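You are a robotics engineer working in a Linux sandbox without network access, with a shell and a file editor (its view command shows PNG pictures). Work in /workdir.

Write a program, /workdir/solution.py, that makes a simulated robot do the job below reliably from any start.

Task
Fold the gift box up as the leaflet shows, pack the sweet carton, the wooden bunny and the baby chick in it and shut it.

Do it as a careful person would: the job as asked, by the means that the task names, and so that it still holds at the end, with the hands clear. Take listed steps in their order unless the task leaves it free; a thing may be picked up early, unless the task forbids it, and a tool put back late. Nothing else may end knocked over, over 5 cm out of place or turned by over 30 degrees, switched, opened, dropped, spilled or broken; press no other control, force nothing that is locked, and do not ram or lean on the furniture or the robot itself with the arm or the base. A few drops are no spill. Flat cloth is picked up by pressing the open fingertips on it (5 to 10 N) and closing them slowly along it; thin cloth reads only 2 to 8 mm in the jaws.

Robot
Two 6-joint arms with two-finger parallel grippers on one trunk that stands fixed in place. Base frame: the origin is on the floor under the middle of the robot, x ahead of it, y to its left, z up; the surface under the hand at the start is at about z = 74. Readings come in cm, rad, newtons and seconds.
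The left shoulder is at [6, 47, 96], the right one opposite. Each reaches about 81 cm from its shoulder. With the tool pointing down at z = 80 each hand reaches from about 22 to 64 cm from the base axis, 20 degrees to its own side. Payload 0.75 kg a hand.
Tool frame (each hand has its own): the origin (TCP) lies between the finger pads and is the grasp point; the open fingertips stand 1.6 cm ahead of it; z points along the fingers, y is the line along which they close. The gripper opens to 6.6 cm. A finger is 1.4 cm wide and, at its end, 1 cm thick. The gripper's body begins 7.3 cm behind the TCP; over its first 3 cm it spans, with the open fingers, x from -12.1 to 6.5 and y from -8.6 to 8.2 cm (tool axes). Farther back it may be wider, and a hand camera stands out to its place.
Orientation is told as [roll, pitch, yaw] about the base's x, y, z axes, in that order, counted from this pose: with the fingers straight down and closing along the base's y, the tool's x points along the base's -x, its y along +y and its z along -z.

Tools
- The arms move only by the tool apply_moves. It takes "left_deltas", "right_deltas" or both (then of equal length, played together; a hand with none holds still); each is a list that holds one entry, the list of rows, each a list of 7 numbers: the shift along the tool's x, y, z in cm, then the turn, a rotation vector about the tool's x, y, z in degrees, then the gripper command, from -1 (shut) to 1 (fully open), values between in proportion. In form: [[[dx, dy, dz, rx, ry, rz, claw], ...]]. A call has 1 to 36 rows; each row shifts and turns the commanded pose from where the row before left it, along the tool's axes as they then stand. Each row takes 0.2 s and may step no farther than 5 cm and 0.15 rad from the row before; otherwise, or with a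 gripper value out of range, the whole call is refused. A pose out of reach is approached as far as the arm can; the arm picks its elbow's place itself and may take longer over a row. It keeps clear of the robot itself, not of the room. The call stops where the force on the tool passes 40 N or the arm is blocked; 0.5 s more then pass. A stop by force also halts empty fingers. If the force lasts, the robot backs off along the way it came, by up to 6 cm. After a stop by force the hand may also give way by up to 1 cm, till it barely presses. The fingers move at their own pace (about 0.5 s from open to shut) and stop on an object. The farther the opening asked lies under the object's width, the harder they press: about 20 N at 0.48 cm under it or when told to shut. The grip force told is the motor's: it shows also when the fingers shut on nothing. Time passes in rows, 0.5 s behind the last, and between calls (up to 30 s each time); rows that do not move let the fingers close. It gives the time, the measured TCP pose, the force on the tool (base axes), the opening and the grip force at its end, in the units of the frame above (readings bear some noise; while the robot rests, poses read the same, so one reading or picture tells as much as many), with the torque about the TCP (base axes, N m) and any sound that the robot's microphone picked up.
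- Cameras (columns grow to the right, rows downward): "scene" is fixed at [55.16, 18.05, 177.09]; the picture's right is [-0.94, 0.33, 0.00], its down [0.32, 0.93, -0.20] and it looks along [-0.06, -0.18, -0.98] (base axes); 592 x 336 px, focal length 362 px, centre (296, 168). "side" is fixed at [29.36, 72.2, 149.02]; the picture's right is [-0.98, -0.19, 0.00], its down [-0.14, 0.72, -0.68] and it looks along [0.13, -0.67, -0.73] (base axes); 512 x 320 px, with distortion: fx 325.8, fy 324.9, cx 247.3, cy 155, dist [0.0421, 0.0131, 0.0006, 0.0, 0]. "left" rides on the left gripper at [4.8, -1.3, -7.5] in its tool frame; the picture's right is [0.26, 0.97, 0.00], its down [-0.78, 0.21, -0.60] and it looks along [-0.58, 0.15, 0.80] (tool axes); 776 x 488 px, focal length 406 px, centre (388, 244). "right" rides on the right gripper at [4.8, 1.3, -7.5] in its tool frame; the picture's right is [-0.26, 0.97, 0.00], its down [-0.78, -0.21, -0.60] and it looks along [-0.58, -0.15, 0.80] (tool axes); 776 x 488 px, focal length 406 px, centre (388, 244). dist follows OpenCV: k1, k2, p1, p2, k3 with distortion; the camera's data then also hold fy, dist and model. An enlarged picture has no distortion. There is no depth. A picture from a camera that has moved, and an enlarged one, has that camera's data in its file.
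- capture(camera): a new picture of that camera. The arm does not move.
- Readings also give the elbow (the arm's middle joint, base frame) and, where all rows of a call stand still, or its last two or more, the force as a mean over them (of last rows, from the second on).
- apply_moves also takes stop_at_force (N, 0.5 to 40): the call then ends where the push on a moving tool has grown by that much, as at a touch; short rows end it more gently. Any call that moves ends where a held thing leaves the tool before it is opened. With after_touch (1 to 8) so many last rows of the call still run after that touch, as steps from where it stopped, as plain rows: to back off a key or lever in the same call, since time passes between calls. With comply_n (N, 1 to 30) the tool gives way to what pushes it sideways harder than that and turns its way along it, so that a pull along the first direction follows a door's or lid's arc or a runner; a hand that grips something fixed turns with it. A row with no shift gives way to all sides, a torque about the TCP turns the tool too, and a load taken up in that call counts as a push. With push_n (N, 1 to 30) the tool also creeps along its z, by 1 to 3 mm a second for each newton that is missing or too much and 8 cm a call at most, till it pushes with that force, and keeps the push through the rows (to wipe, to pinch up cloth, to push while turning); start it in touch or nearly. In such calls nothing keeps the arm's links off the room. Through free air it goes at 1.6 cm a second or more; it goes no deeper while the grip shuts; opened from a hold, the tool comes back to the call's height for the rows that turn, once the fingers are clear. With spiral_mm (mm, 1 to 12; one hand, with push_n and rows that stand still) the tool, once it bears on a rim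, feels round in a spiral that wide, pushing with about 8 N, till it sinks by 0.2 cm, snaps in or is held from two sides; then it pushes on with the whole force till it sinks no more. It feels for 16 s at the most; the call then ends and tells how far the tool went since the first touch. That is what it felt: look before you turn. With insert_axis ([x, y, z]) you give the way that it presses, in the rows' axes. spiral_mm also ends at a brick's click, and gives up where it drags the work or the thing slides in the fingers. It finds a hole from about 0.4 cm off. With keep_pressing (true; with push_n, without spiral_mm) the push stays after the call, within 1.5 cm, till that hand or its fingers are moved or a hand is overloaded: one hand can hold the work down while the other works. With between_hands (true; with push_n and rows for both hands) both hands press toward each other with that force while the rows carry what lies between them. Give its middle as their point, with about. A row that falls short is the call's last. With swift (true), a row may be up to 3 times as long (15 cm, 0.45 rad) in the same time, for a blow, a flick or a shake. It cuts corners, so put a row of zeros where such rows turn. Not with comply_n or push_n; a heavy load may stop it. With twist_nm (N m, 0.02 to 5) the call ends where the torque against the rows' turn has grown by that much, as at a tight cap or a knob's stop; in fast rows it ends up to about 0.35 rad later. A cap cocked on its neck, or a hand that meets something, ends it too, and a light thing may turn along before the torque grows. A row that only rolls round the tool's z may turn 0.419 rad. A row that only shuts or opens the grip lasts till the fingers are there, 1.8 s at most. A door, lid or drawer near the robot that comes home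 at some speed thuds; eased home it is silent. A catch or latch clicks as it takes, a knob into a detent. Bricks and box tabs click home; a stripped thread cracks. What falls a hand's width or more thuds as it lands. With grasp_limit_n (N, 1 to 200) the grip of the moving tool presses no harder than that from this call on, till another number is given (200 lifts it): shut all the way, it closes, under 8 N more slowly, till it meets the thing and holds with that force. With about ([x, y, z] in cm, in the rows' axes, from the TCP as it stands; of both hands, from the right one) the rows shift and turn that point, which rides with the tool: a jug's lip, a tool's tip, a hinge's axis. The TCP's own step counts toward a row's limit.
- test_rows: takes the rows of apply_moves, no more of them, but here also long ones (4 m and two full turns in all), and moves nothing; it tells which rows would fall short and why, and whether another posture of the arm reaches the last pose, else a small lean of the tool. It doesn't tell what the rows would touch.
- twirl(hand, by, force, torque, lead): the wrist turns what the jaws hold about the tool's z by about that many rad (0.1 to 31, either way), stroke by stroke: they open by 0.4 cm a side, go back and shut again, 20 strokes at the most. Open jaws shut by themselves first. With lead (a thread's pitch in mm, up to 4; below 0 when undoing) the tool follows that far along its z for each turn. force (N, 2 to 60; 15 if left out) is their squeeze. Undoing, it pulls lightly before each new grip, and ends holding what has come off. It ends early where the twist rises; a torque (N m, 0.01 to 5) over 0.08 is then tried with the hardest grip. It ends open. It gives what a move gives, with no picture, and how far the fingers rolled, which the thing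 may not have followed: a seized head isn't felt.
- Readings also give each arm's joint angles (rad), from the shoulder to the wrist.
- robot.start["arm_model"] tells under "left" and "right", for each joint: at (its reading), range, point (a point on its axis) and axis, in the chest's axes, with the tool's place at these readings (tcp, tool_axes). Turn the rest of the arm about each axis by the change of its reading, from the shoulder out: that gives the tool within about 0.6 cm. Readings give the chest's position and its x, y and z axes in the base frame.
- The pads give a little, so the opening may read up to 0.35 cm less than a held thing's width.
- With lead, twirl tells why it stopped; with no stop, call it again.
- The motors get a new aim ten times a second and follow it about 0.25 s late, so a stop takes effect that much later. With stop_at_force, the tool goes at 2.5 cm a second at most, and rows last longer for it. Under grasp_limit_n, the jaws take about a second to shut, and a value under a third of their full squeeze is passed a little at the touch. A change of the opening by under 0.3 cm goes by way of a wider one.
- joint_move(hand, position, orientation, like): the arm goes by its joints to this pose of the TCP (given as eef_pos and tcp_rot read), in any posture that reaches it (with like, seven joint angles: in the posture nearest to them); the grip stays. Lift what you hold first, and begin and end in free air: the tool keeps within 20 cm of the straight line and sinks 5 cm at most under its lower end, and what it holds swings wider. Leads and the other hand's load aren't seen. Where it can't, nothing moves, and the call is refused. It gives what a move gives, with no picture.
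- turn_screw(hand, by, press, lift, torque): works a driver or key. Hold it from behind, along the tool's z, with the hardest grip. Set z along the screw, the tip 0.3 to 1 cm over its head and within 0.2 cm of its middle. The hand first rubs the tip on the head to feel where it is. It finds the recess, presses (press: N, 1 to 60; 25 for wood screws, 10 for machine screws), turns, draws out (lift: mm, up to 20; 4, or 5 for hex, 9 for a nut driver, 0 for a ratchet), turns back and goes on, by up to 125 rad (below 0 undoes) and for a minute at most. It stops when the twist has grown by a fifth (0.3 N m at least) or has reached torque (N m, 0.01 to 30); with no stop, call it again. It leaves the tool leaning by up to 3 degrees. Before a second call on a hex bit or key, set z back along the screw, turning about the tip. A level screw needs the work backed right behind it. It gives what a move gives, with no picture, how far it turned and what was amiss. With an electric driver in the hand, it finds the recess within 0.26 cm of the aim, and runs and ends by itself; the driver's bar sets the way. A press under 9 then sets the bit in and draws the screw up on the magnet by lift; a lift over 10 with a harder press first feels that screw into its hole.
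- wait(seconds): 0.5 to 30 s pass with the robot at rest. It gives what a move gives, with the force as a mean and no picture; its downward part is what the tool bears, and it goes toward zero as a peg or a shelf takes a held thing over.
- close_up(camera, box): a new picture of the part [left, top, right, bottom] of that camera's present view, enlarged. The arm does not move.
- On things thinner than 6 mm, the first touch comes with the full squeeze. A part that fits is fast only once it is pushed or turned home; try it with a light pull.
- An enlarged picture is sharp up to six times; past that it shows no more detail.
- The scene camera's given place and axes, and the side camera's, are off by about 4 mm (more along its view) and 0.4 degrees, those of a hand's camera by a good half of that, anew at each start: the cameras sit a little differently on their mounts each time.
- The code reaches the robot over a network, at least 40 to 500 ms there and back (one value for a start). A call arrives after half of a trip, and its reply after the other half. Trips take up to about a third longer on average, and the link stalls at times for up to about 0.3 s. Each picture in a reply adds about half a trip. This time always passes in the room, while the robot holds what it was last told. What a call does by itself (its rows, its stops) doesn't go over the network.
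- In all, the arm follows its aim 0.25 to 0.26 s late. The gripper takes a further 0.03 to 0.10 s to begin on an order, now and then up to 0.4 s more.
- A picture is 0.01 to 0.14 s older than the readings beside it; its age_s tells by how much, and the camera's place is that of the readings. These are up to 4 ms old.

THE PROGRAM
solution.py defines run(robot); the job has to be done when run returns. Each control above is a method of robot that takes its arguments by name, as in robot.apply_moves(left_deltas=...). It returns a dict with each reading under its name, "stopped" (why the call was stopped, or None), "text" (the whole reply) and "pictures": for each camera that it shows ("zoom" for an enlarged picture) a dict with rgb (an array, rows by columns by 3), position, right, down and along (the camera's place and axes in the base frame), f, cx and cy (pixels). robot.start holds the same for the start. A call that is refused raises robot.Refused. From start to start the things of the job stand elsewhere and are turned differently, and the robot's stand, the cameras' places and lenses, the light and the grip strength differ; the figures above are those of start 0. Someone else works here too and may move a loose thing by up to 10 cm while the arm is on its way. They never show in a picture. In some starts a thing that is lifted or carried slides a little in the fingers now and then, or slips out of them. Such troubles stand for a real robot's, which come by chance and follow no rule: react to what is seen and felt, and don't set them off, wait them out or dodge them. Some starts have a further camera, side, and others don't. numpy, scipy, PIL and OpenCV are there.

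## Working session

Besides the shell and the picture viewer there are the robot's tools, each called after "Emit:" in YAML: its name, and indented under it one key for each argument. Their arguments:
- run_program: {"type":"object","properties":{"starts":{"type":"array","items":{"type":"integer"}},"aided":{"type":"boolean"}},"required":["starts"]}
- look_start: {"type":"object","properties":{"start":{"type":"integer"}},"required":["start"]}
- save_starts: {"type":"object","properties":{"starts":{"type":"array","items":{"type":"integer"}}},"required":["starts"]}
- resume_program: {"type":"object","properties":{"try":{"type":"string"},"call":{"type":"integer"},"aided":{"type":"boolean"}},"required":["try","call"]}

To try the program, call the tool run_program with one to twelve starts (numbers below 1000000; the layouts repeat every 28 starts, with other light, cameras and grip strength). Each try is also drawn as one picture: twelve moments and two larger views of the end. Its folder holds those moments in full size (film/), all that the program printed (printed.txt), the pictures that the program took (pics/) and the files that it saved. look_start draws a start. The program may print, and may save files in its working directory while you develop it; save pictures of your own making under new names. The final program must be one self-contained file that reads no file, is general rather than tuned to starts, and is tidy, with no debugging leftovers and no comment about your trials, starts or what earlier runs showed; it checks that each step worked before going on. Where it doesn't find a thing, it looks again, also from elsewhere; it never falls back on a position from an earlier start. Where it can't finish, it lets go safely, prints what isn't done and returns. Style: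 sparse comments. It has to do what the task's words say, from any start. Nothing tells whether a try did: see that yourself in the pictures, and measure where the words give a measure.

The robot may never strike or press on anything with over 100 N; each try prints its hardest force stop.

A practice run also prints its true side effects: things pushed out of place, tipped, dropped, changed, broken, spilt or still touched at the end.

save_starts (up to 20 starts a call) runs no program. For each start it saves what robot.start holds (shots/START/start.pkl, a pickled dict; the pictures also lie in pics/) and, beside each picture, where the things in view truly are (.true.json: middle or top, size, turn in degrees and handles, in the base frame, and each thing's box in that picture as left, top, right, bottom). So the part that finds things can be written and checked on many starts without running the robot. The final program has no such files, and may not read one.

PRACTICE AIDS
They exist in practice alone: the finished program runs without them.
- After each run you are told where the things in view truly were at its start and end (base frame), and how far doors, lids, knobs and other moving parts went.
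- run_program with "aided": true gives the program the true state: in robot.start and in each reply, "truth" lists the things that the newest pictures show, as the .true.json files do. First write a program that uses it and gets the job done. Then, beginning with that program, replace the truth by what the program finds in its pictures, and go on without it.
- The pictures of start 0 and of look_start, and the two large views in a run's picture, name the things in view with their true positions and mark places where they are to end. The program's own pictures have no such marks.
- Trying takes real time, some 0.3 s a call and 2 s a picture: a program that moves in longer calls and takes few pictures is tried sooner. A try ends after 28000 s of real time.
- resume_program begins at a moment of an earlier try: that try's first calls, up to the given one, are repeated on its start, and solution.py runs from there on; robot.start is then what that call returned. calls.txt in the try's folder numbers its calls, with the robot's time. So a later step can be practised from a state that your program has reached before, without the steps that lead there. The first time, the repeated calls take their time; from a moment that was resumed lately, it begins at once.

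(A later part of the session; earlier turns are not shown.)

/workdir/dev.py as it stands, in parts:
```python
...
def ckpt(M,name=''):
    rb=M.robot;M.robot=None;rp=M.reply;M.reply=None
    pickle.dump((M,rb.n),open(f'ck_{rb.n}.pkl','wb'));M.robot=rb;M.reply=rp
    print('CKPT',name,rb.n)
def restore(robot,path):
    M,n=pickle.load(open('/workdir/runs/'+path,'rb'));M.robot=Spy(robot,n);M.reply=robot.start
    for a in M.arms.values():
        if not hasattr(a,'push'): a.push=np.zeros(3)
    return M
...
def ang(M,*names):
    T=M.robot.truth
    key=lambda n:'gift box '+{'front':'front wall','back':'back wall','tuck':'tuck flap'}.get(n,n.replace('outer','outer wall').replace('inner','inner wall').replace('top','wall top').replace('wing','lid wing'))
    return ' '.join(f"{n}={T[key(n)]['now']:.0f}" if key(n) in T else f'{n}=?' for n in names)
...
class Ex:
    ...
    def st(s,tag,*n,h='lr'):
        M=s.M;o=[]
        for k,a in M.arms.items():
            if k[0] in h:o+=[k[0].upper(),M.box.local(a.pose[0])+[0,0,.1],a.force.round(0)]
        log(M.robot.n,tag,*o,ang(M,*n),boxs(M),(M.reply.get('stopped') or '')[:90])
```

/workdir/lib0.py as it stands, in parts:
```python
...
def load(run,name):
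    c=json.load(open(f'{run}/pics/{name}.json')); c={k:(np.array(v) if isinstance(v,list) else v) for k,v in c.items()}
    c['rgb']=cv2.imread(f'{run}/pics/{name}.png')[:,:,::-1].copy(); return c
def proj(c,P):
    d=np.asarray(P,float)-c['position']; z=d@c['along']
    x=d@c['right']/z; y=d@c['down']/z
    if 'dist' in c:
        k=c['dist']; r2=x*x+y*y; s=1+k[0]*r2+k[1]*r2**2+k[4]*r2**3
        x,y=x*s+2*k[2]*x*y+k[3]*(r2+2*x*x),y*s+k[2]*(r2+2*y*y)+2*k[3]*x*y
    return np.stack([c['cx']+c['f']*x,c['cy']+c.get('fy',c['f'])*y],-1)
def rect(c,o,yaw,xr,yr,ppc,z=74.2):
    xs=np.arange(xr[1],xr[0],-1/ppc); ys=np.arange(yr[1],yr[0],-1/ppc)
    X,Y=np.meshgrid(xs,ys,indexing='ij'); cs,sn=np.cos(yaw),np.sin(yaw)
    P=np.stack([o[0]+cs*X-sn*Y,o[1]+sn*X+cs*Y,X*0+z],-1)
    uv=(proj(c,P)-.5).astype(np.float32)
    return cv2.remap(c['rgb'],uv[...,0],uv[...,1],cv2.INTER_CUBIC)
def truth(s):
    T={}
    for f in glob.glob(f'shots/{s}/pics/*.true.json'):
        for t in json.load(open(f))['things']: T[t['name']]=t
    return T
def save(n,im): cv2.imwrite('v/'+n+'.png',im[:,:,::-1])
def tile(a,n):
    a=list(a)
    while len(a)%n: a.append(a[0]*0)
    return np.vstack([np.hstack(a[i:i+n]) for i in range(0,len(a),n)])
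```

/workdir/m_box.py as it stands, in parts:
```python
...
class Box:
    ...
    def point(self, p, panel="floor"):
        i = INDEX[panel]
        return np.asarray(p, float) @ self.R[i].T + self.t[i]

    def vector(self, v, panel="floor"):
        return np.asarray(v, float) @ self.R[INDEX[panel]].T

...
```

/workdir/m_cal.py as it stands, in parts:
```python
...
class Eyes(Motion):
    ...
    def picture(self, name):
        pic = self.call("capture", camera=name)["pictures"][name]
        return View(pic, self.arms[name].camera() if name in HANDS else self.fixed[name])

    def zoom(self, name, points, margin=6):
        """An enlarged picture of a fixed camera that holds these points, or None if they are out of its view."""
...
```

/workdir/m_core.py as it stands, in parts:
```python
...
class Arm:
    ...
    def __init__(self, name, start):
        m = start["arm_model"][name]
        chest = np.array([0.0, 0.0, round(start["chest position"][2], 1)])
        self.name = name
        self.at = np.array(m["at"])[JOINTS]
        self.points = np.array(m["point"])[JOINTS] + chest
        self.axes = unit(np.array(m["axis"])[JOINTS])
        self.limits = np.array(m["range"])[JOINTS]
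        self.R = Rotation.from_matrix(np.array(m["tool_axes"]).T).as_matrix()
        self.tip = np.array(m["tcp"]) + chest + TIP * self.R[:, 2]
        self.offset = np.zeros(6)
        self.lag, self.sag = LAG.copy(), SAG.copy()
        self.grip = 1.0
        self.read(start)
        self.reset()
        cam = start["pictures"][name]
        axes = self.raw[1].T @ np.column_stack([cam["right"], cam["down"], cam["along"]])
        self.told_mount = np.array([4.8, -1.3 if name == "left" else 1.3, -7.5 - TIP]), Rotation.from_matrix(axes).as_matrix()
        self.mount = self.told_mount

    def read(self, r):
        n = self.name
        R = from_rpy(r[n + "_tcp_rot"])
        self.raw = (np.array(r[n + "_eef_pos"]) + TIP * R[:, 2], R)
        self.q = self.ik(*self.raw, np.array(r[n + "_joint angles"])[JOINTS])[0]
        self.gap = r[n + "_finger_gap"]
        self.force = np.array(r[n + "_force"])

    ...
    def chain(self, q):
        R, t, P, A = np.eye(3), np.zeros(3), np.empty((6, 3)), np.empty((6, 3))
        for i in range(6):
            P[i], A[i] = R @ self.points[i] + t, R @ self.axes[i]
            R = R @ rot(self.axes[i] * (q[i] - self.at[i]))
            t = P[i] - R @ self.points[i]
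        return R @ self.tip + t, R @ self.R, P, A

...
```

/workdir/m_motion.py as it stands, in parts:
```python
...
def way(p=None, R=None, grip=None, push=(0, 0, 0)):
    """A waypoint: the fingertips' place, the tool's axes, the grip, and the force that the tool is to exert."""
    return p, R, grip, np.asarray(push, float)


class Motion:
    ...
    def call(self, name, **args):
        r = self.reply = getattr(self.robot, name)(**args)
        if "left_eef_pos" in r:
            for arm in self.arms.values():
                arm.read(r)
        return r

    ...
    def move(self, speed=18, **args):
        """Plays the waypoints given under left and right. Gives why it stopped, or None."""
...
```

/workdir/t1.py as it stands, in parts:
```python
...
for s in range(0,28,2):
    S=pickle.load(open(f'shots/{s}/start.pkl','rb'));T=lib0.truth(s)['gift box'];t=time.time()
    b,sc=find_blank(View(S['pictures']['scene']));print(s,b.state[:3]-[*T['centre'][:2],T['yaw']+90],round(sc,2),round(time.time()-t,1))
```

```bash
cd /workdir && cat > trk.py <<'E'
import pickle,sys
from m_cal import *
np.set_printoptions(precision=1,suppress=True,linewidth=200)
def grav(arm,q):
    p,R,P,Ax=arm.chain(q)
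    ms=[(1,(P[1]+P[2])/2,.8),(2,(P[2]+P[3])/2,.35),(3,(P[3]+P[4])/2,.4),(4,(P[4]+P[5])/2,.15),(5,p-R[:,2]*11-R[:,0]*1.5,.55)]
    return np.array([sum(np.cross(c-P[j],[0,0,-9.81*m])@Ax[j] for k,c,m in ms if k>=j)/100 for j in range(6)])
M,n=pickle.load(open('runs/007_start5/ck_28.pkl','rb'))
C=pickle.load(open('runs/009_start5/calls.pkl','rb'))
for h in HANDS:
    a=M.arms[h];p,R=a.sent;p=p-TIP*R[:,2];q=a.q.copy();D=[]
    for n,k,arg,r in C:
        if k!='apply_moves' or h+'_deltas' not in arg: continue
        Q=[q]
        for row in arg[h+'_deltas'][0]:
            p=p+R@np.array(row[:3]);R=R@rot(np.radians(row[3:6]));q=a.ik(p+TIP*R[:,2],R,q)[0];Q.append(q)
        a.read(r);Q=np.array(Q)
        if a.raw[0][2]<77 or abs(q[4])<.35: continue
        D.append((a.q-q,Q,grav(a,q),a.force))
    E=np.array([d[0] for d in D])*1000
    print(h,len(D))
    for j in range(6):
        def play(Q,w):
            x=Q[0]
            for v in Q: x=np.clip(x,v-w,v+w)
            return (x-Q[-1])/w
        s=np.array([play(d[1][:,j],LAG[j]) for d in D]);g=np.array([d[2][j] for d in D]);v=np.array([d[1][-1,j]-d[1][-2,j] for d in D])
        out=[]
        for F in ([s,s*0+1],[s,s*0+1,g],[s,s*0+1,g,s*abs(g)],[s,s*0+1,g,v*100]):
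            A=np.array(F).T;c=np.linalg.lstsq(A,E[:,j],rcond=None)[0];out+=[c,round(np.std(A@c-E[:,j]),1),'|']
        print(j,*out)
    if h=='right':
        for d in D[:14]: print(d[0]*1000,(d[1][-1]-d[1][-2])*1000,d[2])
E
python trk.py
```

```text
left 20
0 [4.  1.7] 3.7 | [4.  1.7 0. ] 3.7 | [4.  1.7 0.  0. ] 3.7 | [6.7 1.7 0.  0.8] 3.2 |
1 [9.8 2.9] 3.3 | [ 11.5 -10.4   2.3] 2.4 | [ 6.4 -7.7  2.   0.8] 2.3 | [ 12.  -10.2   2.3   0.1] 2.4 |
2 [ 7.5 -1.4] 3.8 | [  6.8 -12.6   4.1] 3.6 | [  6.8 -12.7   4.1  -0. ] 3.6 | [  7.6 -13.8   4.6   0.2] 3.5 |
3 [3.8 8.9] 5.8 | [  5.8   7.3 -24.4] 4.8 | [  8.6   7.5 -12.2 -28.1] 4.3 | [  4.4   7.5 -22.3  -0.2] 4.8 |
4 [3.7 3.4] 3.6 | [ 4.   3.8 -8. ] 3.4 | [ 3.2  3.8 -9.1  7.4] 3.4 | [ 2.6  3.8 -6.8 -0.3] 3.3 |
5 [ 6.1 -3.4] 5.8 | [ 6.1 -3.4 -6.3] 5.8 | [  7.5  -3.1 -37.9 -87.2] 5.7 | [  0.9  -3.5 -39.3  -0.4] 5.4 |
right 20
0 [ 2.9 -0.8] 4.0 | [ 2.9 -0.8  0. ] 4.0 | [ 2.9 -0.8  0.   0. ] 4.0 | [ 6.2 -0.8  0.   1.3] 1.7 |
1 [13.4  6.5] 4.8 | [ 15.1 -19.3   3.6] 2.2 | [ 16.4 -20.5   3.7  -0.2] 2.2 | [ 14.  -18.2   3.5  -0.3] 2.1 |
2 [ 7.3 -2.2] 4.7 | [ 7.8 20.4 -7. ] 4.6 | [15.1 18.9 -6.5 -2.3] 4.6 | [ 4.3 25.2 -8.6 -0.7] 3.6 |
3 [ 6.7 -5.8] 6.1 | [ 6.7 -5.8 -0.1] 6.1 | [ 6.3 -5.8 -1.7  3.7] 6.1 | [ 5.7 -6.  -1.3 -0.2] 6.1 |
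4 [2.2 4.8] 3.7 | [2.1 4.4 3.4] 3.7 | [1.8 4.3 3.3 2. ] 3.7 | [-1.   4.6  4.4 -0.7] 2.8 |
5 [4.5 0.6] 5.5 | [ 4.7  0.4 20.5] 5.5 | [ 3.3  0.4 37.7 65.8] 5.4 | [ 8.2 -0.2 17.8  0.5] 5.3 |
[ -3.  -10.5   7.9 -11.9   4.9   9.2] [  27.   104.5 -131.2   38.    16.8  -13.1] [ 0.   7.4  3.2 -0.3  0.   0. ]
[ 4.  -2.8  2.3 -9.8  3.9 -5.6] [ -1.4  10.8 -25.2  20.6  13.9 110.1] [ 0.   8.1  3.3 -0.4 -0.   0. ]
[ -5.8  22.6 -11.    1.8   8.6   5.5] [ 14.9 -27.9  73.  -56.  -72.1 -38.8] [ 0.   7.5  3.2  0.1  0.1 -0. ]
[  6.5  24.3 -14.6 -13.5  12.8   0. ] [ -3.8 -12.7  26.7  19.  -37.1  86.8] [ 0.   7.7  3.3 -0.   0.2  0. ]
[ -6.5  24.2 -11.   -2.3   5.1   4.9] [  7.9 -17.   47.  -47.6 -37.1 -55.1] [ 0.   7.2  3.   0.2  0.  -0. ]
[  5.   18.6  -5.6 -12.6   5.1  -1.8] [-23.2 -13.1  -8.9  58.5  11.8  62.6] [ 0.   7.9  3.4 -0.2  0.   0. ]
[-3.4 18.3 -7.1 -4.9  7.3  9.7] [  8.7 -10.7  58.9 -54.2 -95.6 -33.3] [ 0.   6.8  3.2  0.   0.3 -0. ]
[ -6.   -9.5  11.7 -10.3  -2.2  -4.4] [  2.7  22.5 -58.1   9.5 106.3  43.7] [ 0.   7.2  3.3  0.1  0.1 -0. ]
[  3.9  19.5  -8.3  -8.2   7.  -11.7] [ -3.3 -12.1  27.1  23.4 -38.2  78.5] [ 0.   6.7  3.3 -0.   0.2  0. ]
[ 4.9 10.9 -6.6 -5.5  8.7 12.1] [ -5.8 -18.6  35.5 -25.8 -29.7 -81.3] [ 0.   5.6  3.1  0.   0.3 -0. ]
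[ -3.3  -9.3  14.8 -10.9  -6.2  -5.6] [  26.5   76.2 -148.6   17.6  152.4   78.5] [ 0.   7.   3.3  0.1  0.1 -0. ]
[ -0.7  -4.8   0.9 -15.1   5.4   5.8] [-62.2  60.9 -95.1  94.3  67.5 -54.1] [ 0.   7.9  3.4 -0.3  0.   0. ]
[ 0.4 -7.7 10.9 -2.6  0.7 -4.9] [  79.6   74.6  -77.1 -104.2   -2.6  170. ] [ 0.   8.3  3.4 -0.   0.2  0. ]
[-0.4 26.5  0.4 -4.4  9.1 -1.4] [  0.  -47.3 -28.3  -0.   65.6  -0. ] [ 0.   8.3  3.4 -0.   0.2  0. ]
```

```bash
cd /workdir && cat > solution.py <<'E'
import sys; sys.path.insert(0,'/workdir')
from m_cal import *
from dev import *
@wrap
def run(robot,H):
    M=H['M']=restore(robot,'007_start5/ck_28.pkl');L,R=M.arms['left'],M.arms['right'];B=M.box
    e=Ex(M);P,A,st=e.P,e.A,e.st
    M.picture('scene')
    RH=A([0.15,-.35,-.92],[-1,0.2,0])
    l=np.radians(6);Rr=A([0,-np.sin(l),-np.cos(l)],[-1,0,0])
    M.move(left=[(P(0,6,12),RH,-1)],right=[(P(0,-23,12),Rr,-1)])
    M.move(left=[(P(0,6,1.5),RH)],right=[(P(0,-23,3),Rr)],speed=10)
    M.move(left=[(P(0,6,.4),RH),way(push=-12*Z)],speed=3)
    E='right inner','right top','right outer'
    M.move(right=[(P(0,-22.7,1.2),Rr)],speed=10)
    M.move(right=[(P(0,-22.7,.1),Rr),way(push=-4*Z)],speed=3);st('down',*E);ckpt(M)
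    M.move(right=[way(P(0,-22.3,.1),push=B.vector([0,4,-2]))],speed=3);st('in',*E,h='r')
    for t in (0,2,4,8,16,24,32,40,48,56,64):
        c,s=np.cos(np.radians(t)),np.sin(np.radians(t))
        M.move(right=[way(P(0,-15.3-6.1*c-.95,.1+6.1*s),push=B.vector([0,4*c,-4*s]))],speed=3);st(f'arc{t}',*E,h='r')
    M.move(right=[way(P(0,-23.5,5))],speed=5);st('off',*E)
    M.call('wait',seconds=5);st('wait',*E,h='r');ckpt(M)
    if M.robot.truth['gift box right top'.replace('top','wall top')]['now']<5: return
    for t in (90,110,130,150):
        pts=[way(P(0,-23,2.5))]+[way(P(0,-15.3-4.5*np.cos(a)-1*np.sin(a),4.5*np.sin(a)+.15)) for a in np.radians(np.arange(40,t+1,10))]
        M.move(right=pts,speed=6);st(f'push{t}',*E,h='r')
        M.move(right=[way(P(0,-15,8)),way(P(0,-23.5,8))],speed=10);st('off',*E,h='r')
    M.call('wait',seconds=10);st('wait',*E,h='r')
E
```

```text
(no output)
```

Emit:
resume_program:
  try: "007_start5"
  call: 28
  aided: true

```text
start 5: the program ran to its end; ended at 88 s after 20 calls; force stops 0; side effects: gift box is still touched; picture: runs/012_start5/film.png
truly, at the start (base frame, cm): gift box middle [34.9, 8.1, 74.1], turned -87.0 degrees; sweet carton middle [54.2, -16.2, 75.5], turned -12.0 degrees; gift box inside top [35.3, 8.1, 74.2], turned -87.0 degrees; wooden bunny middle [52.9, -24.3, 75.3], turned -102.0 degrees; baby chick middle [50.8, -32.0, 76.1], turned -12.0 degrees; gift box right inner wall middle [35.8, -10.4, 74.1], turned to 0.0 degrees (shut 90.0, open 0.0); gift box right wall top middle [35.6, -7.2, 74.1], turned to 0.0 degrees (shut 90.0, open 0.0); gift box right outer wall middle [35.5, -4.0, 74.1], turned to -0.0 degrees (shut 90.0, open 0.0); gift tray middle [52.5, -24.0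, 74.5], turned -12.0 degrees; gift box right back ear middle [43.6, -2.7, 74.1], turned to 0.0 degrees (shut 90.0, open 0.0); gift box right front ear middle [27.2, -3.5, 74.1], turned to -0.0 degrees (shut 90.0, open 0.0); gift box front wall middle [26.6, 7.7, 74.1], turned to 0.0 degrees (shut 90.0, open 0.0); gift box right lid wing middle [52.1, -1.6, 74.1], turned to 0.0 degrees (shut 90.0, open 0.0); gift box left front ear middle [26.2, 18.9, 74.1], turned to -0.0 degrees (shut 90.0, open 0.0); gift box left outer wall middle [34.3, 20.2, 74.1], turned to -0.0 degrees (shut 90.0, open 0.0); gift box back wall middle [43.2, 8.5, 74.1], turned to -0.0 degrees (shut 90.0, open 0.0)
truly, at the end (base frame, cm): gift box middle [35.0, 8.0, 74.1], turned -87.0 degrees; sweet carton middle [54.2, -16.2, 75.5], turned -12.0 degrees; gift box inside top [35.4, 8.0, 74.2], turned -87.0 degrees; wooden bunny middle [52.9, -24.3, 75.3], turned -102.0 degrees; baby chick middle [50.8, -32.0, 76.1], turned -12.0 degrees; gift box left outer wall middle [34.4, 20.1, 74.1], turned to 0.0 degrees (shut 90.0, open 0.0); gift box right inner wall middle [35.8, -10.2, 75.3], turned to 23.7 degrees (shut 90.0, open 0.0); gift box left wall top middle [34.2, 23.3, 74.1], turned to -0.0 degrees (shut 90.0, open 0.0); gift box left front ear middle [26.3, 18.8, 74.1], turned to 0.0 degrees (shut 90.0, open 0.0); gift box right wall top middle [35.7, -7.3, 74.1], turned to 0.4 degrees (shut 90.0, open 0.0); gift box front wall middle [26.6, 7.6, 74.1], turned to 0.0 degrees (shut 90.0, open 0.0); gift box left back ear middle [42.6, 19.6, 74.1], turned to 0.0 degrees (shut 90.0, open 0.0); gift box back wall middle [43.3, 8.4, 74.1], turned to 0.0 degrees (shut 90.0, open 0.0); gift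 box left inner wall middle [34.1, 26.5, 74.1], turned to -0.0 degrees (shut 90.0, open 0.0); gift box right outer wall middle [35.5, -4.1, 74.1], turned to 0.0 degrees (shut 90.0, open 0.0); gift box right back ear middle [43.6, -2.8, 74.1], turned to 0.0 degrees (shut 90.0, open 0.0)
truly, parts that move: gift box right inner wall turns from 90 (shut) to 0 (open) degrees: 0 at the start, 0 to 54.2 on the way, 23.7 at the end; gift box right wall top turns from 90 (shut) to 0 (open) degrees: 0 at the start, 0 to 14.8 on the way, 0.4 at the end; gift box right outer wall turns from 90 (shut) to 0 (open) degrees: -0 at the start, -0.1 to 0.2 on the way, 0 at the end; gift box right back ear turns from 90 (shut) to 0 (open) degrees: 0 at the start, 0 to 0 on the way, 0 at the end; gift box right front ear turns from 90 (shut) to 0 (open) degrees: -0 at the start, -0 to -0 on the way, -0 at the end; gift box front wall turns from 90 (shut) to 0 (open) degrees: 0 at the start, 0 to 0 on the way, 0 at the end; gift box right lid wing turns from 90 (shut) to 0 (open) degrees: 0 at the start, 0 to 0 on the way, 0 at the end; gift box left front ear turns from 90 (shut) to 0 (open) degrees: -0 at the start, -0 to -0 on the way, 0 at the end
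CKPT  34
CKPT  48
CKPT end 48
```

```bash
cd /workdir && cat runs/012*/log.txt | sed 's/right //g'
```

```text
34 down L [-0.22  5.76  0.42] [-1.  3. 16.] R [  0.09 -22.43   0.21] [-2. -2.  9.] inner=-0 top=-0 outer=-0 box[34.9, 8.0, 74.1] 3 t0 
35 in R [  0.08 -22.36   0.21] [-5. -9.  6.] inner=-0 top=-0 outer=-0 box[34.9, 8.0, 74.1] 3 t0 
36 arc0 R [  0.08 -22.35   0.21] [-2. -8.  6.] inner=-0 top=-0 outer=-0 box[34.9, 8.0, 74.1] 3 t0 
37 arc2 R [  0.08 -22.32   0.22] [-0. -4.  0.] inner=0 top=0 outer=0 box[34.9, 8.0, 74.1] 3 t0 
38 arc4 R [  0.1  -22.34   0.3 ] [ 0. -3. -2.] inner=0 top=0 outer=0 box[34.9, 8.0, 74.1] 3 t0 
39 arc8 R [  0.11 -22.35   0.7 ] [-1. -5. -1.] inner=2 top=2 outer=0 box[34.9, 8.0, 74.1] 3 t0 
40 arc16 R [  0.1  -22.2    1.54] [-0. -5. -2.] inner=6 top=6 outer=0 box[34.9, 8.0, 74.1] 3 t0 
41 arc24 R [  0.1  -21.95   2.35] [ 0. -5. -2.] inner=10 top=10 outer=-0 box[34.9, 8.0, 74.1] 3 t0 
42 arc32 R [  0.13 -21.69   3.  ] [-0. -5. -0.] inner=14 top=14 outer=-0 box[34.9, 8.0, 74.1] 3 t0 
43 arc40 R [  0.13 -21.17   3.84] [-1. -5. -0.] inner=22 top=15 outer=-0 box[35.0, 8.0, 74.1] 3 t0 
44 arc48 R [  0.16 -20.63   4.48] [-0. -5.  1.] inner=31 top=15 outer=-0 box[35.0, 8.0, 74.1] 3 t0 
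45 arc56 R [  0.18 -19.54   5.38] [-1. -5.  2.] inner=45 top=14 outer=-0 box[35.0, 8.0, 74.1] 3 t0 
46 arc64 R [  0.19 -18.97   5.5 ] [-2. -6.  2.] inner=54 top=12 outer=-0 box[35.0, 8.0, 74.1] 3 t0 
47 off L [-0.23  5.76  0.42] [-1.  3. 18.] R [  0.11 -23.43   4.9 ] [ 3.  3. -1.] inner=24 top=0 outer=0 box[35.0, 8.0, 74.1] 3 t0 
48 wait R [  0.07 -23.51   4.91] [ 2.  3. -2.] inner=24 top=0 outer=0 box[35.0, 8.0, 74.1] 3 t0 
```

```bash
cd /workdir && cat > solution.py <<'E'
import sys; sys.path.insert(0,'/workdir')
from m_cal import *
from dev import *
@wrap
def run(robot,H):
    M=H['M']=restore(robot,'012_start5/ck_48.pkl');L,R=M.arms['left'],M.arms['right'];B=M.box
    e=Ex(M);P,A,st=e.P,e.A,e.st
    M.picture('scene')
    l=np.radians(-20);Rr=A([0,-np.sin(l),-np.cos(l)],[-1,0,0])
    E='right inner','right top','right outer'
    def arc(a0,a1,r): return [way(P(0,-15.4-r*np.cos(a)-1.1*np.sin(a),r*np.sin(a)+.15-.3*np.cos(a))) for a in np.radians(np.arange(a0,a1+1,10))]
    for t in (80,100,120,140,160):
        M.move(right=[way(P(0,-24,4),Rr),way(P(0,-23,1),Rr),way(P(0,-21.5,1.3))]+arc(30,t,5),speed=6);st(f'push{t}',*E,h='r')
        if t==120: M.call('wait',seconds=10);st('hold',*E,h='r')
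        M.move(right=[way(P(0,-15,8)),way(P(0,-23.5,8))],speed=10);st('off',*E,h='r')
    M.call('wait',seconds=20);st('wait',*E,h='r')
E
```

```text
(no output)
```

Emit:
resume_program:
  try: "012_start5"
  call: 48
  aided: true

```text
start 5: the program ran to its end; ended at 153 s after 13 calls; force stops 0; side effects: gift box is still touched; picture: runs/013_start5/film.png
truly, at the start (base frame, cm): gift box middle [34.9, 8.1, 74.1], turned -87.0 degrees; sweet carton middle [54.2, -16.2, 75.5], turned -12.0 degrees; gift box inside top [35.3, 8.1, 74.2], turned -87.0 degrees; wooden bunny middle [52.9, -24.3, 75.3], turned -102.0 degrees; baby chick middle [50.8, -32.0, 76.1], turned -12.0 degrees; gift box right inner wall middle [35.8, -10.4, 74.1], turned to 0.0 degrees (shut 90.0, open 0.0); gift box right wall top middle [35.6, -7.2, 74.1], turned to 0.0 degrees (shut 90.0, open 0.0); gift box right outer wall middle [35.5, -4.0, 74.1], turned to -0.0 degrees (shut 90.0, open 0.0); gift tray middle [52.5, -24.0, 74.5], turned -12.0 degrees; gift box right back ear middle [43.6, -2.7, 74.1], turned to 0.0 degrees (shut 90.0, open 0.0); gift box right front ear middle [27.2, -3.5, 74.1], turned to -0.0 degrees (shut 90.0, open 0.0); gift box front wall middle [26.6, 7.7, 74.1], turned to 0.0 degrees (shut 90.0, open 0.0); gift box right lid wing middle [52.1, -1.6, 74.1], turned to 0.0 degrees (shut 90.0, open 0.0); gift box left front ear middle [26.2, 18.9, 74.1], turned to -0.0 degrees (shut 90.0, open 0.0); gift box left outer wall middle [34.3, 20.2, 74.1], turned to -0.0 degrees (shut 90.0, open 0.0); gift box back wall middle [43.2, 8.5, 74.1], turned to -0.0 degrees (shut 90.0, open 0.0)
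truly, at the end (base frame, cm): gift box middle [34.9, 8.1, 74.1], turned -87.0 degrees; sweet carton middle [54.2, -16.2, 75.5], turned -12.0 degrees; gift box inside top [35.3, 8.1, 74.2], turned -87.0 degrees; wooden bunny middle [52.9, -24.3, 75.3], turned -102.0 degrees; baby chick middle [50.8, -32.0, 76.1], turned -12.0 degrees; gift box left outer wall middle [34.3, 20.2, 74.1], turned to 0.0 degrees (shut 90.0, open 0.0); gift box left front ear middle [26.2, 18.9, 74.1], turned to 0.0 degrees (shut 90.0, open 0.0); gift box left wall top middle [34.2, 23.4, 74.1], turned to -0.0 degrees (shut 90.0, open 0.0); gift box front wall middle [26.6, 7.7, 74.1], turned to 0.0 degrees (shut 90.0, open 0.0); gift box left back ear middle [42.5, 19.7, 74.1], turned to 0.0 degrees (shut 90.0, open 0.0); gift box right inner wall middle [35.6, -7.2, 78.3], turned to 77.3 degrees (shut 90.0, open 0.0); gift box back wall middle [43.2, 8.5, 74.1], turned to 0.0 degrees (shut 90.0, open 0.0); gift box right wall top middle [35.6, -7.1, 75.3], turned to 3.7 degrees (shut 90.0, open 0.0); gift box left inner wall middle [34.0, 26.6, 74.1], turned to -0.0 degrees (shut 90.0, open 0.0); gift box right outer wall middle [35.5, -3.9, 74.7], turned to 11.2 degrees (shut 90.0, open 0.0); gift box right back ear middle [43.6, -2.7, 74.1], turned to -0.0 degrees (shut 90.0, open 0.0)
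truly, parts that move: gift box right inner wall turns from 90 (shut) to 0 (open) degrees: 0 at the start, 0 to 152.9 on the way, 77.3 at the end; gift box right wall top turns from 90 (shut) to 0 (open) degrees: 0 at the start, 0 to 15 on the way, 3.7 at the end; gift box right outer wall turns from 90 (shut) to 0 (open) degrees: -0 at the start, -0.1 to 17.6 on the way, 11.2 at the end; gift box right back ear turns from 90 (shut) to 0 (open) degrees: 0 at the start, 0 to 0 on the way, -0 at the end; gift box right front ear turns from 90 (shut) to 0 (open) degrees: -0 at the start, -0 to -0 on the way, 0 at the end; gift box front wall turns from 90 (shut) to 0 (open) degrees: 0 at the start, 0 to 0 on the way, 0 at the end; gift box right lid wing turns from 90 (shut) to 0 (open) degrees: 0 at the start, 0 to 0 on the way, 0 at the end; gift box left front ear turns from 90 (shut) to 0 (open) degrees: -0 at the start, -0 to -0 on the way, 0 at the end
CKPT end 61
```

```bash
cd /workdir && cat runs/013*/log.txt | sed 's/right //g'
```

```text
50 push80 R [  0.34 -17.49   5.25] [-2. -4.  1.] inner=54 top=15 outer=7 box[34.9, 8.1, 74.1] 3 t0 
51 off R [  0.08 -23.45   8.08] [ 2.  2. -2.] inner=25 top=2 outer=6 box[34.9, 8.1, 74.1] 3 t0 
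52 push100 R [  0.35 -15.88   5.17] [-2. -5.  2.] inner=68 top=15 outer=14 box[34.9, 8.1, 74.1] 3 t0 
53 off R [  0.   -23.43   7.96] [ 2.  3. -2.] inner=31 top=3 outer=9 box[34.9, 8.1, 74.1] 3 t0 
54 push120 R [  0.28 -14.03   4.66] [-3. -5.  1.] inner=98 top=14 outer=15 box[34.9, 8.1, 74.1] 3 t0 
55 hold R [  0.28 -13.88   4.61] [-1. -3.  1.] inner=101 top=13 outer=16 box[34.9, 8.1, 74.1] 3 t0 
56 off R [  0.01 -23.54   8.01] [ 3.  1. -1.] inner=58 top=3 outer=10 box[34.9, 8.1, 74.1] 3 t0 
57 push140 R [  0.21 -12.34   3.61] [-2. -4.  1.] inner=128 top=12 outer=18 box[34.9, 8.1, 74.1] 3 t0 
58 off R [  0.04 -23.44   8.03] [ 3.  3. -2.] inner=64 top=4 outer=10 box[34.9, 8.1, 74.1] 3 t0 
59 push160 R [  0.27 -11.28   2.15] [-2. -4.  2.] inner=153 top=10 outer=8 box[34.9, 8.1, 74.1] 3 t0 
60 off R [ -0.05 -23.46   8.01] [ 3.  3. -1.] inner=77 top=4 outer=11 box[34.9, 8.1, 74.1] 3 t0 
61 wait R [ -0.1  -23.57   8.13] [ 1.  1. -0.] inner=77 top=4 outer=11 box[34.9, 8.1, 74.1] 3 t0 
```

```bash
cd /workdir && cat > solution.py <<'E'
import sys; sys.path.insert(0,'/workdir')
from m_cal import *
from dev import *
@wrap
def run(robot,H):
    M=H['M']=restore(robot,'013_start5/ck_61.pkl');L,R=M.arms['left'],M.arms['right'];B=M.box
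    e=Ex(M);P,A,st=e.P,e.A,e.st
    M.picture('scene')
    l=np.radians(-20);Rr=A([0,-np.sin(l),-np.cos(l)],[-1,0,0])
    E='right inner','right top','right outer'
    def arc(a0,a1,r): return [way(P(0,-15.4-r*np.cos(a)-1.1*np.sin(a),r*np.sin(a)+.15-.3*np.cos(a))) for a in np.radians(np.arange(a0,a1+1,10))]
    for t,w in ((160,0),(160,2),(160,6),(160,25),(180,0),(180,10)):
        M.move(right=[way(P(0,-19,5),Rr)]+arc(90,t,5),speed=10);st(f'push{t}',*E,h='')
        if w: M.call('wait',seconds=w);st(f'hold{w}',*E,h='')
        M.move(right=[way(P(0,-13,8.5)),way(P(0,-19,8.5))],speed=12);st('off',*E,h='')
    M.call('wait',seconds=30);st('wait',*E,h='');ckpt(M)
    M.zoom('side',B.point([[-6,-20,0],[6,-9,8]]))
    # unfold again
    M.move(right=[way(P(0,-11,9),A([0,0,-1],[-1,0,0])),way(P(0,-11,4.5)),way(P(0,-15,4.5)),way(P(0,-17,4.8))],speed=10);st('back',*E)
    M.move(right=[way(P(0,-14,9))],speed=10);st('off',*E,h='')
    M.move(right=[way(P(0,-11,9)),way(P(0,-11,4.5)),way(P(0,-15,4.5)),way(P(0,-17,4.8)),way(P(0,-19,3))],speed=10);st('back',*E)
    M.move(right=[way(P(0,-14,9))],speed=10);st('off',*E,h='')
E
```

```text
(no output)
```

Emit:
resume_program:
  try: "013_start5"
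  call: 61
  aided: true

```text
start 5: the program ran to its end; ended at 267 s after 23 calls; force stops 0; side effects: gift box is still touched; picture: runs/014_start5/film.png
truly, at the start (base frame, cm): gift box middle [34.9, 8.1, 74.1], turned -87.0 degrees; sweet carton middle [54.2, -16.2, 75.5], turned -12.0 degrees; gift box inside top [35.3, 8.1, 74.2], turned -87.0 degrees; wooden bunny middle [52.9, -24.3, 75.3], turned -102.0 degrees; baby chick middle [50.8, -32.0, 76.1], turned -12.0 degrees; gift box right inner wall middle [35.8, -10.4, 74.1], turned to 0.0 degrees (shut 90.0, open 0.0); gift box right wall top middle [35.6, -7.2, 74.1], turned to 0.0 degrees (shut 90.0, open 0.0); gift box right outer wall middle [35.5, -4.0, 74.1], turned to -0.0 degrees (shut 90.0, open 0.0); gift tray middle [52.5, -24.0, 74.5], turned -12.0 degrees; gift box right back ear middle [43.6, -2.7, 74.1], turned to 0.0 degrees (shut 90.0, open 0.0); gift box right front ear middle [27.2, -3.5, 74.1], turned to -0.0 degrees (shut 90.0, open 0.0); gift box front wall middle [26.6, 7.7, 74.1], turned to 0.0 degrees (shut 90.0, open 0.0); gift box right lid wing middle [52.1, -1.6, 74.1], turned to 0.0 degrees (shut 90.0, open 0.0); gift box left front ear middle [26.2, 18.9, 74.1], turned to -0.0 degrees (shut 90.0, open 0.0); gift box left outer wall middle [34.3, 20.2, 74.1], turned to -0.0 degrees (shut 90.0, open 0.0); gift box back wall middle [43.2, 8.5, 74.1], turned to -0.0 degrees (shut 90.0, open 0.0)
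truly, at the end (base frame, cm): gift box middle [34.9, 8.1, 74.1], turned -87.0 degrees; sweet carton middle [54.2, -16.2, 75.5], turned -12.0 degrees; gift box inside top [35.3, 8.1, 74.2], turned -87.0 degrees; wooden bunny middle [52.9, -24.3, 75.3], turned -102.0 degrees; baby chick middle [50.8, -32.0, 76.1], turned -12.0 degrees; gift box left outer wall middle [34.3, 20.2, 74.1], turned to 0.0 degrees (shut 90.0, open 0.0); gift box right inner wall middle [35.7, -8.6, 77.4], turned to 54.0 degrees (shut 90.0, open 0.0); gift box left front ear middle [26.2, 18.9, 74.1], turned to 0.0 degrees (shut 90.0, open 0.0); gift box left wall top middle [34.2, 23.4, 74.1], turned to -0.0 degrees (shut 90.0, open 0.0); gift box right wall top middle [35.7, -7.2, 74.6], turned to 7.9 degrees (shut 90.0, open 0.0); gift box right outer wall middle [35.5, -4.0, 74.3], turned to 4.7 degrees (shut 90.0, open 0.0); gift box front wall middle [26.6, 7.7, 74.1], turned to 0.0 degrees (shut 90.0, open 0.0); gift box left back ear middle [42.5, 19.7, 74.1], turned to 0.0 degrees (shut 90.0, open 0.0); gift box back wall middle [43.3, 8.5, 74.1], turned to 0.0 degrees (shut 90.0, open 0.0); gift box left inner wall middle [34.0, 26.6, 74.1], turned to -0.0 degrees (shut 90.0, open 0.0); gift box right back ear middle [43.6, -2.7, 74.1], turned to 0.0 degrees (shut 90.0, open 0.0)
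truly, parts that move: gift box right inner wall turns from 90 (shut) to 0 (open) degrees: 0 at the start, 0 to 156.3 on the way, 54 at the end; gift box right wall top turns from 90 (shut) to 0 (open) degrees: 0 at the start, 0 to 24.4 on the way, 7.9 at the end; gift box right outer wall turns from 90 (shut) to 0 (open) degrees: -0 at the start, -0.1 to 15.2 on the way, 4.7 at the end; gift box right back ear turns from 90 (shut) to 0 (open) degrees: 0 at the start, 0 to 0 on the way, 0 at the end; gift box right front ear turns from 90 (shut) to 0 (open) degrees: -0 at the start, -0 to -0 on the way, 0 at the end; gift box front wall turns from 90 (shut) to 0 (open) degrees: 0 at the start, 0 to 0 on the way, 0 at the end; gift box right lid wing turns from 90 (shut) to 0 (open) degrees: 0 at the start, 0 to 0 on the way, 0 at the end; gift box left front ear turns from 90 (shut) to 0 (open) degrees: -0 at the start, -0 to -0 on the way, 0 at the end
CKPT  79
CKPT end 84
```

```bash
cd /workdir && cat runs/014*/log.txt | sed 's/right //g'
```

```text
63 push160 inner=153 top=10 outer=8 box[34.9, 8.1, 74.1] 3 t0 
64 off inner=80 top=4 outer=10 box[34.9, 8.1, 74.1] 3 t0 
65 push160 inner=153 top=10 outer=8 box[34.9, 8.1, 74.1] 3 t0 
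66 hold2 inner=154 top=10 outer=8 box[34.9, 8.1, 74.1] 3 t0 
67 off inner=88 top=4 outer=10 box[34.9, 8.1, 74.1] 3 t0 
68 push160 inner=155 top=9 outer=8 box[34.9, 8.1, 74.1] 3 t0 
69 hold6 inner=155 top=9 outer=8 box[34.9, 8.1, 74.1] 3 t0 
70 off inner=93 top=4 outer=10 box[34.9, 8.1, 74.1] 3 t0 
71 push160 inner=156 top=9 outer=8 box[34.9, 8.1, 74.1] 3 t0 
72 hold25 inner=156 top=9 outer=8 box[34.9, 8.1, 74.1] 3 t0 
73 off inner=94 top=4 outer=9 box[34.9, 8.1, 74.1] 3 t0 
74 push180 inner=156 top=24 outer=-0 box[34.9, 8.1, 74.1] 3 t0 
75 off inner=94 top=9 outer=9 box[34.9, 8.1, 74.1] 3 t0 
76 push180 inner=156 top=24 outer=-0 box[34.9, 8.1, 74.1] 3 t0 
77 hold10 inner=156 top=24 outer=-0 box[34.9, 8.1, 74.1] 3 t0 
78 off inner=94 top=12 outer=7 box[34.9, 8.1, 74.1] 3 t0 
79 wait inner=94 top=12 outer=7 box[34.9, 8.1, 74.1] 3 t0 
81 back L [-0.24  5.74  0.39] [-1.  2. 16.] R [ -0.08 -17.05   4.48] [ 2.  4. -2.] inner=47 top=6 outer=4 box[34.9, 8.1, 74.1] 3 t0 
82 off inner=74 top=8 outer=5 box[34.9, 8.1, 74.1] 3 t0 
83 back L [-0.24  5.73  0.39] [-0.  3. 17.] R [ -0.19 -19.02   2.73] [ 3.  4. -1.] inner=25 top=4 outer=-0 box[34.9, 8.1, 74.1] 3 t0 
84 off inner=54 top=8 outer=5 box[34.9, 8.1, 74.1] 3 t0 
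```

```bash
cd /workdir
cat > lay.py <<'E'
from lib0 import *
import pickle
ims=[]
for s in range(28):
    S=pickle.load(open(f'shots/{s}/start.pkl','rb'));c={k:(np.array(v) if isinstance(v,list) else v) for k,v in S['pictures']['scene'].items()}
    im=rect(c,(0,0),0,(10,78),(-48,48),2.6).copy();T=truth(s)
    b=T['gift box'];t=T.get('gift tray')
    for x in(17,33): cv2.line(im,(0,int((78-x)*2.6)),(250,int((78-x)*2.6)),(0,255,255),1)
    cv2.line(im,(125,0),(125,200),(0,255,255),1)
    cv2.putText(im,str(s),(2,14),0,.5,(255,255,0),2);ims.append(im)
    print(s,b['centre'][:2],b['yaw']+90,t and (t['centre'][:2],t['yaw']),'side' in S['pictures'],np.round(c['position']))
save('a',tile(ims,6))
E
python lay.py
```

```text
0 [36.9, 21.0] -6.0 ([50.5, -17.6], -46.0) True [ 55.  18. 177.]
1 [32.3, 12.7] -12.0 ([39.1, -25.0], -67.0) True [  4.  16. 210.]
2 [28.3, 2.4] -25.0 ([34.7, -30.3], -64.0) True [ 11. -27. 169.]
3 [32.3, 2.9] -15.0 None True [ 46.   2. 176.]
4 [36.9, 14.2] -1.0 None True [ 31.  33. 176.]
5 [34.9, 8.1] 3.0 ([52.5, -24.0], -12.0) True [ 53.  22. 207.]
6 [26.1, 3.2] -4.0 None True [-10. -38. 207.]
7 [37.9, 15.8] -8.0 ([48.5, -30.1], 90.0) True [ 35.  25. 176.]
8 [25.9, 2.6] -20.0 ([42.1, -23.9], 135.0) True [ -1. -12. 169.]
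9 [35.7, 10.9] -17.0 None True [ 50.   2. 213.]
10 [30.8, 11.4] 31.0 ([39.4, -29.1], -10.0) True [ -2.  -1. 210.]
11 [31.2, 9.9] -9.0 ([33.9, -26.4], -173.0) True [ 17. -28. 172.]
12 [38.0, 19.7] 5.0 None True [ 12.  33. 205.]
13 [33.5, 16.0] 14.0 None True [ 62.  10. 213.]
14 [28.5, 5.3] -22.0 ([44.5, -24.5], 20.0) True [  4.  -3. 170.]
15 [30.1, 15.3] 16.0 None True [ 17.  -4. 170.]
16 [33.9, 8.1] -23.0 None True [ 54.  22. 210.]
17 [32.6, 5.6] 20.0 None True [ 11. -25. 172.]
18 [25.2, 8.6] -27.0 ([35.4, -24.8], -73.0) True [  8. -20. 168.]
19 [33.7, 10.3] 22.0 ([47.7, -23.1], -167.0) True [  4.  11. 207.]
20 [25.9, 13.3] -10.0 ([39.9, -19.5], 93.0) True [ -5. -19. 203.]
21 [33.1, 17.9] -10.0 ([43.0, -15.3], -123.0) True [ 10.  49. 206.]
22 [38.1, 10.8] 7.0 ([40.9, -30.1], -16.0) True [ 25.  27. 174.]
23 [37.1, 17.2] 8.0 None True [ 23.  26. 173.]
24 [36.8, 11.9] -24.0 ([50.2, -21.0], -98.0) True [ 24.  14. 176.]
25 [35.7, 19.3] 24.0 ([39.7, -26.6], 113.0) True [ 51.  21. 178.]
26 [33.0, 20.3] -11.0 ([45.8, -15.6], 95.0) True [ 28.  32. 171.]
27 [24.3, 15.5] 9.0 ([51.6, -28.3], 114.0) True [ 14.   6. 179.]
```

View /workdir/v/a.png

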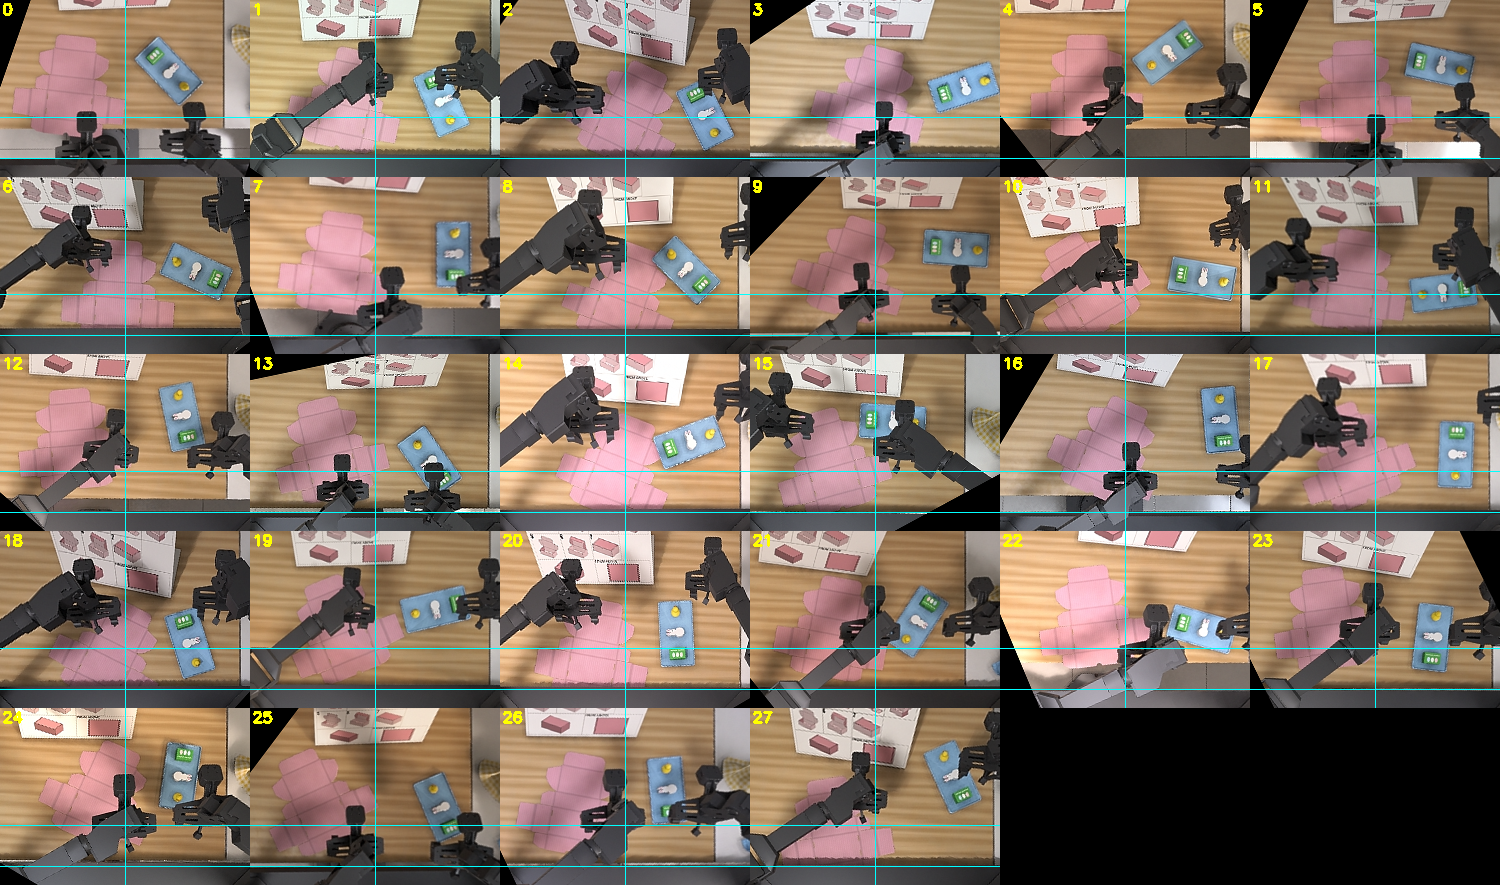

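```bash
cd /workdir && python - <<'E'
import pickle
from m_cal import *
np.set_printoptions(precision=2,suppress=True,linewidth=200)
M,n=pickle.load(open('runs/007_start5/ck_28.pkl','rb'))
for h in HANDS:
    a=M.arms[h];print(a.limits.T,a.at,a.points.round(1).tolist(),a.axes.round(2).tolist())
# stiffness regression over contact runs
for h in HANDS:
    T=[];E=[]
    for run,ck in(('010_start5','007_start5/ck_28.pkl'),('012_start5','007_start5/ck_28.pkl'),('009_start5','007_start5/ck_28.pkl')):
        M,n=pickle.load(open('runs/'+ck,'rb'));a=M.arms[h];p,R=a.sent;p=p-TIP*R[:,2]
        for n,k,arg,r in pickle.load(open(f'runs/{run}/calls.pkl','rb')):
            if k!='apply_moves': continue
            for row in arg.get(h+'_deltas',[[]])[0]: p=p+R@np.array(row[:3]);R=R@rot(np.radians(row[3:6]))
            a.read(r)
            if r['stopped']: break
            if abs(a.q[4])<.35: continue
            qc=a.ik(p+TIP*R[:,2],R,a.q)[0];pp,RR,P,Ax=a.chain(a.q)
            T.append(np.cross(Ax,pp-TIP*RR[:,2]-P)@a.force/100+Ax@r[h+'_moment']);E.append((a.q-qc)*1000)
    T=np.array(T);E=np.array(E)
    print(h,len(T),[(round(np.polyfit(T[:,j],E[:,j],1)[0],1),round(1/np.polyfit(E[:,j],T[:,j],1)[0],1),round(T[:,j].std(),2)) for j in range(6)])
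E
```

```text
[[-3.05 -1.82  0.03 -3.05 -1.83 -3.05]
 [ 3.05  1.22  3.11  3.05  2.2   3.05]] [1.07 0.37 1.07 0.   1.73 1.06] [[6.0, 47.0, 91.2], [6.0, 47.0, 96.0], [13.9, 32.8, 121.9], [23.5, 15.4, 124.6], [28.3, 6.7, 125.9], [28.2, 6.9, 115.4]] [[0.0, 0.0, -1.0], [0.88, 0.48, 0.0], [0.88, 0.48, 0.0], [-0.48, 0.87, -0.13], [0.88, 0.48, -0.0], [0.01, -0.02, 1.0]]
[[-3.05 -1.82  0.03 -3.05 -1.83 -3.05]
 [ 3.05  1.22  3.11  3.05  2.2   3.05]] [0.73 0.21 1.53 0.   1.42 0.72] [[6.0, -47.0, 91.2], [6.0, -47.0, 96.0], [15.0, -39.0, 124.1], [29.8, -25.9, 120.6], [37.1, -19.3, 118.9], [37.0, -19.5, 108.4]] [[0.0, 0.0, 1.0], [-0.66, 0.75, 0.0], [-0.66, 0.75, 0.0], [0.74, 0.65, -0.17], [-0.66, 0.75, 0.0], [-0.02, -0.01, -1.0]]
left 128 [(np.float64(3.5), np.float64(94.3), np.float64(0.35)), (np.float64(4.8), np.float64(5.4), np.float64(3.03)), (np.float64(6.0), np.float64(7.9), np.float64(1.63)), (np.float64(5.6), np.float64(1110.0), np.float64(0.09)), (np.float64(4.7), np.float64(20.7), np.float64(0.52)), (np.float64(21.3), np.float64(3067.5), np.float64(0.03))]
right 145 [(np.float64(10.9), np.float64(15.8), np.float64(0.72)), (np.float64(6.1), np.float64(11.7), np.float64(1.6)), (np.float64(3.5), np.float64(15.5), np.float64(1.2)), (np.float64(25.5), np.float64(79.2), np.float64(0.29)), (np.float64(6.5), np.float64(13.2), np.float64(0.94)), (np.float64(20.3), np.float64(483.2), np.float64(0.07))]
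```

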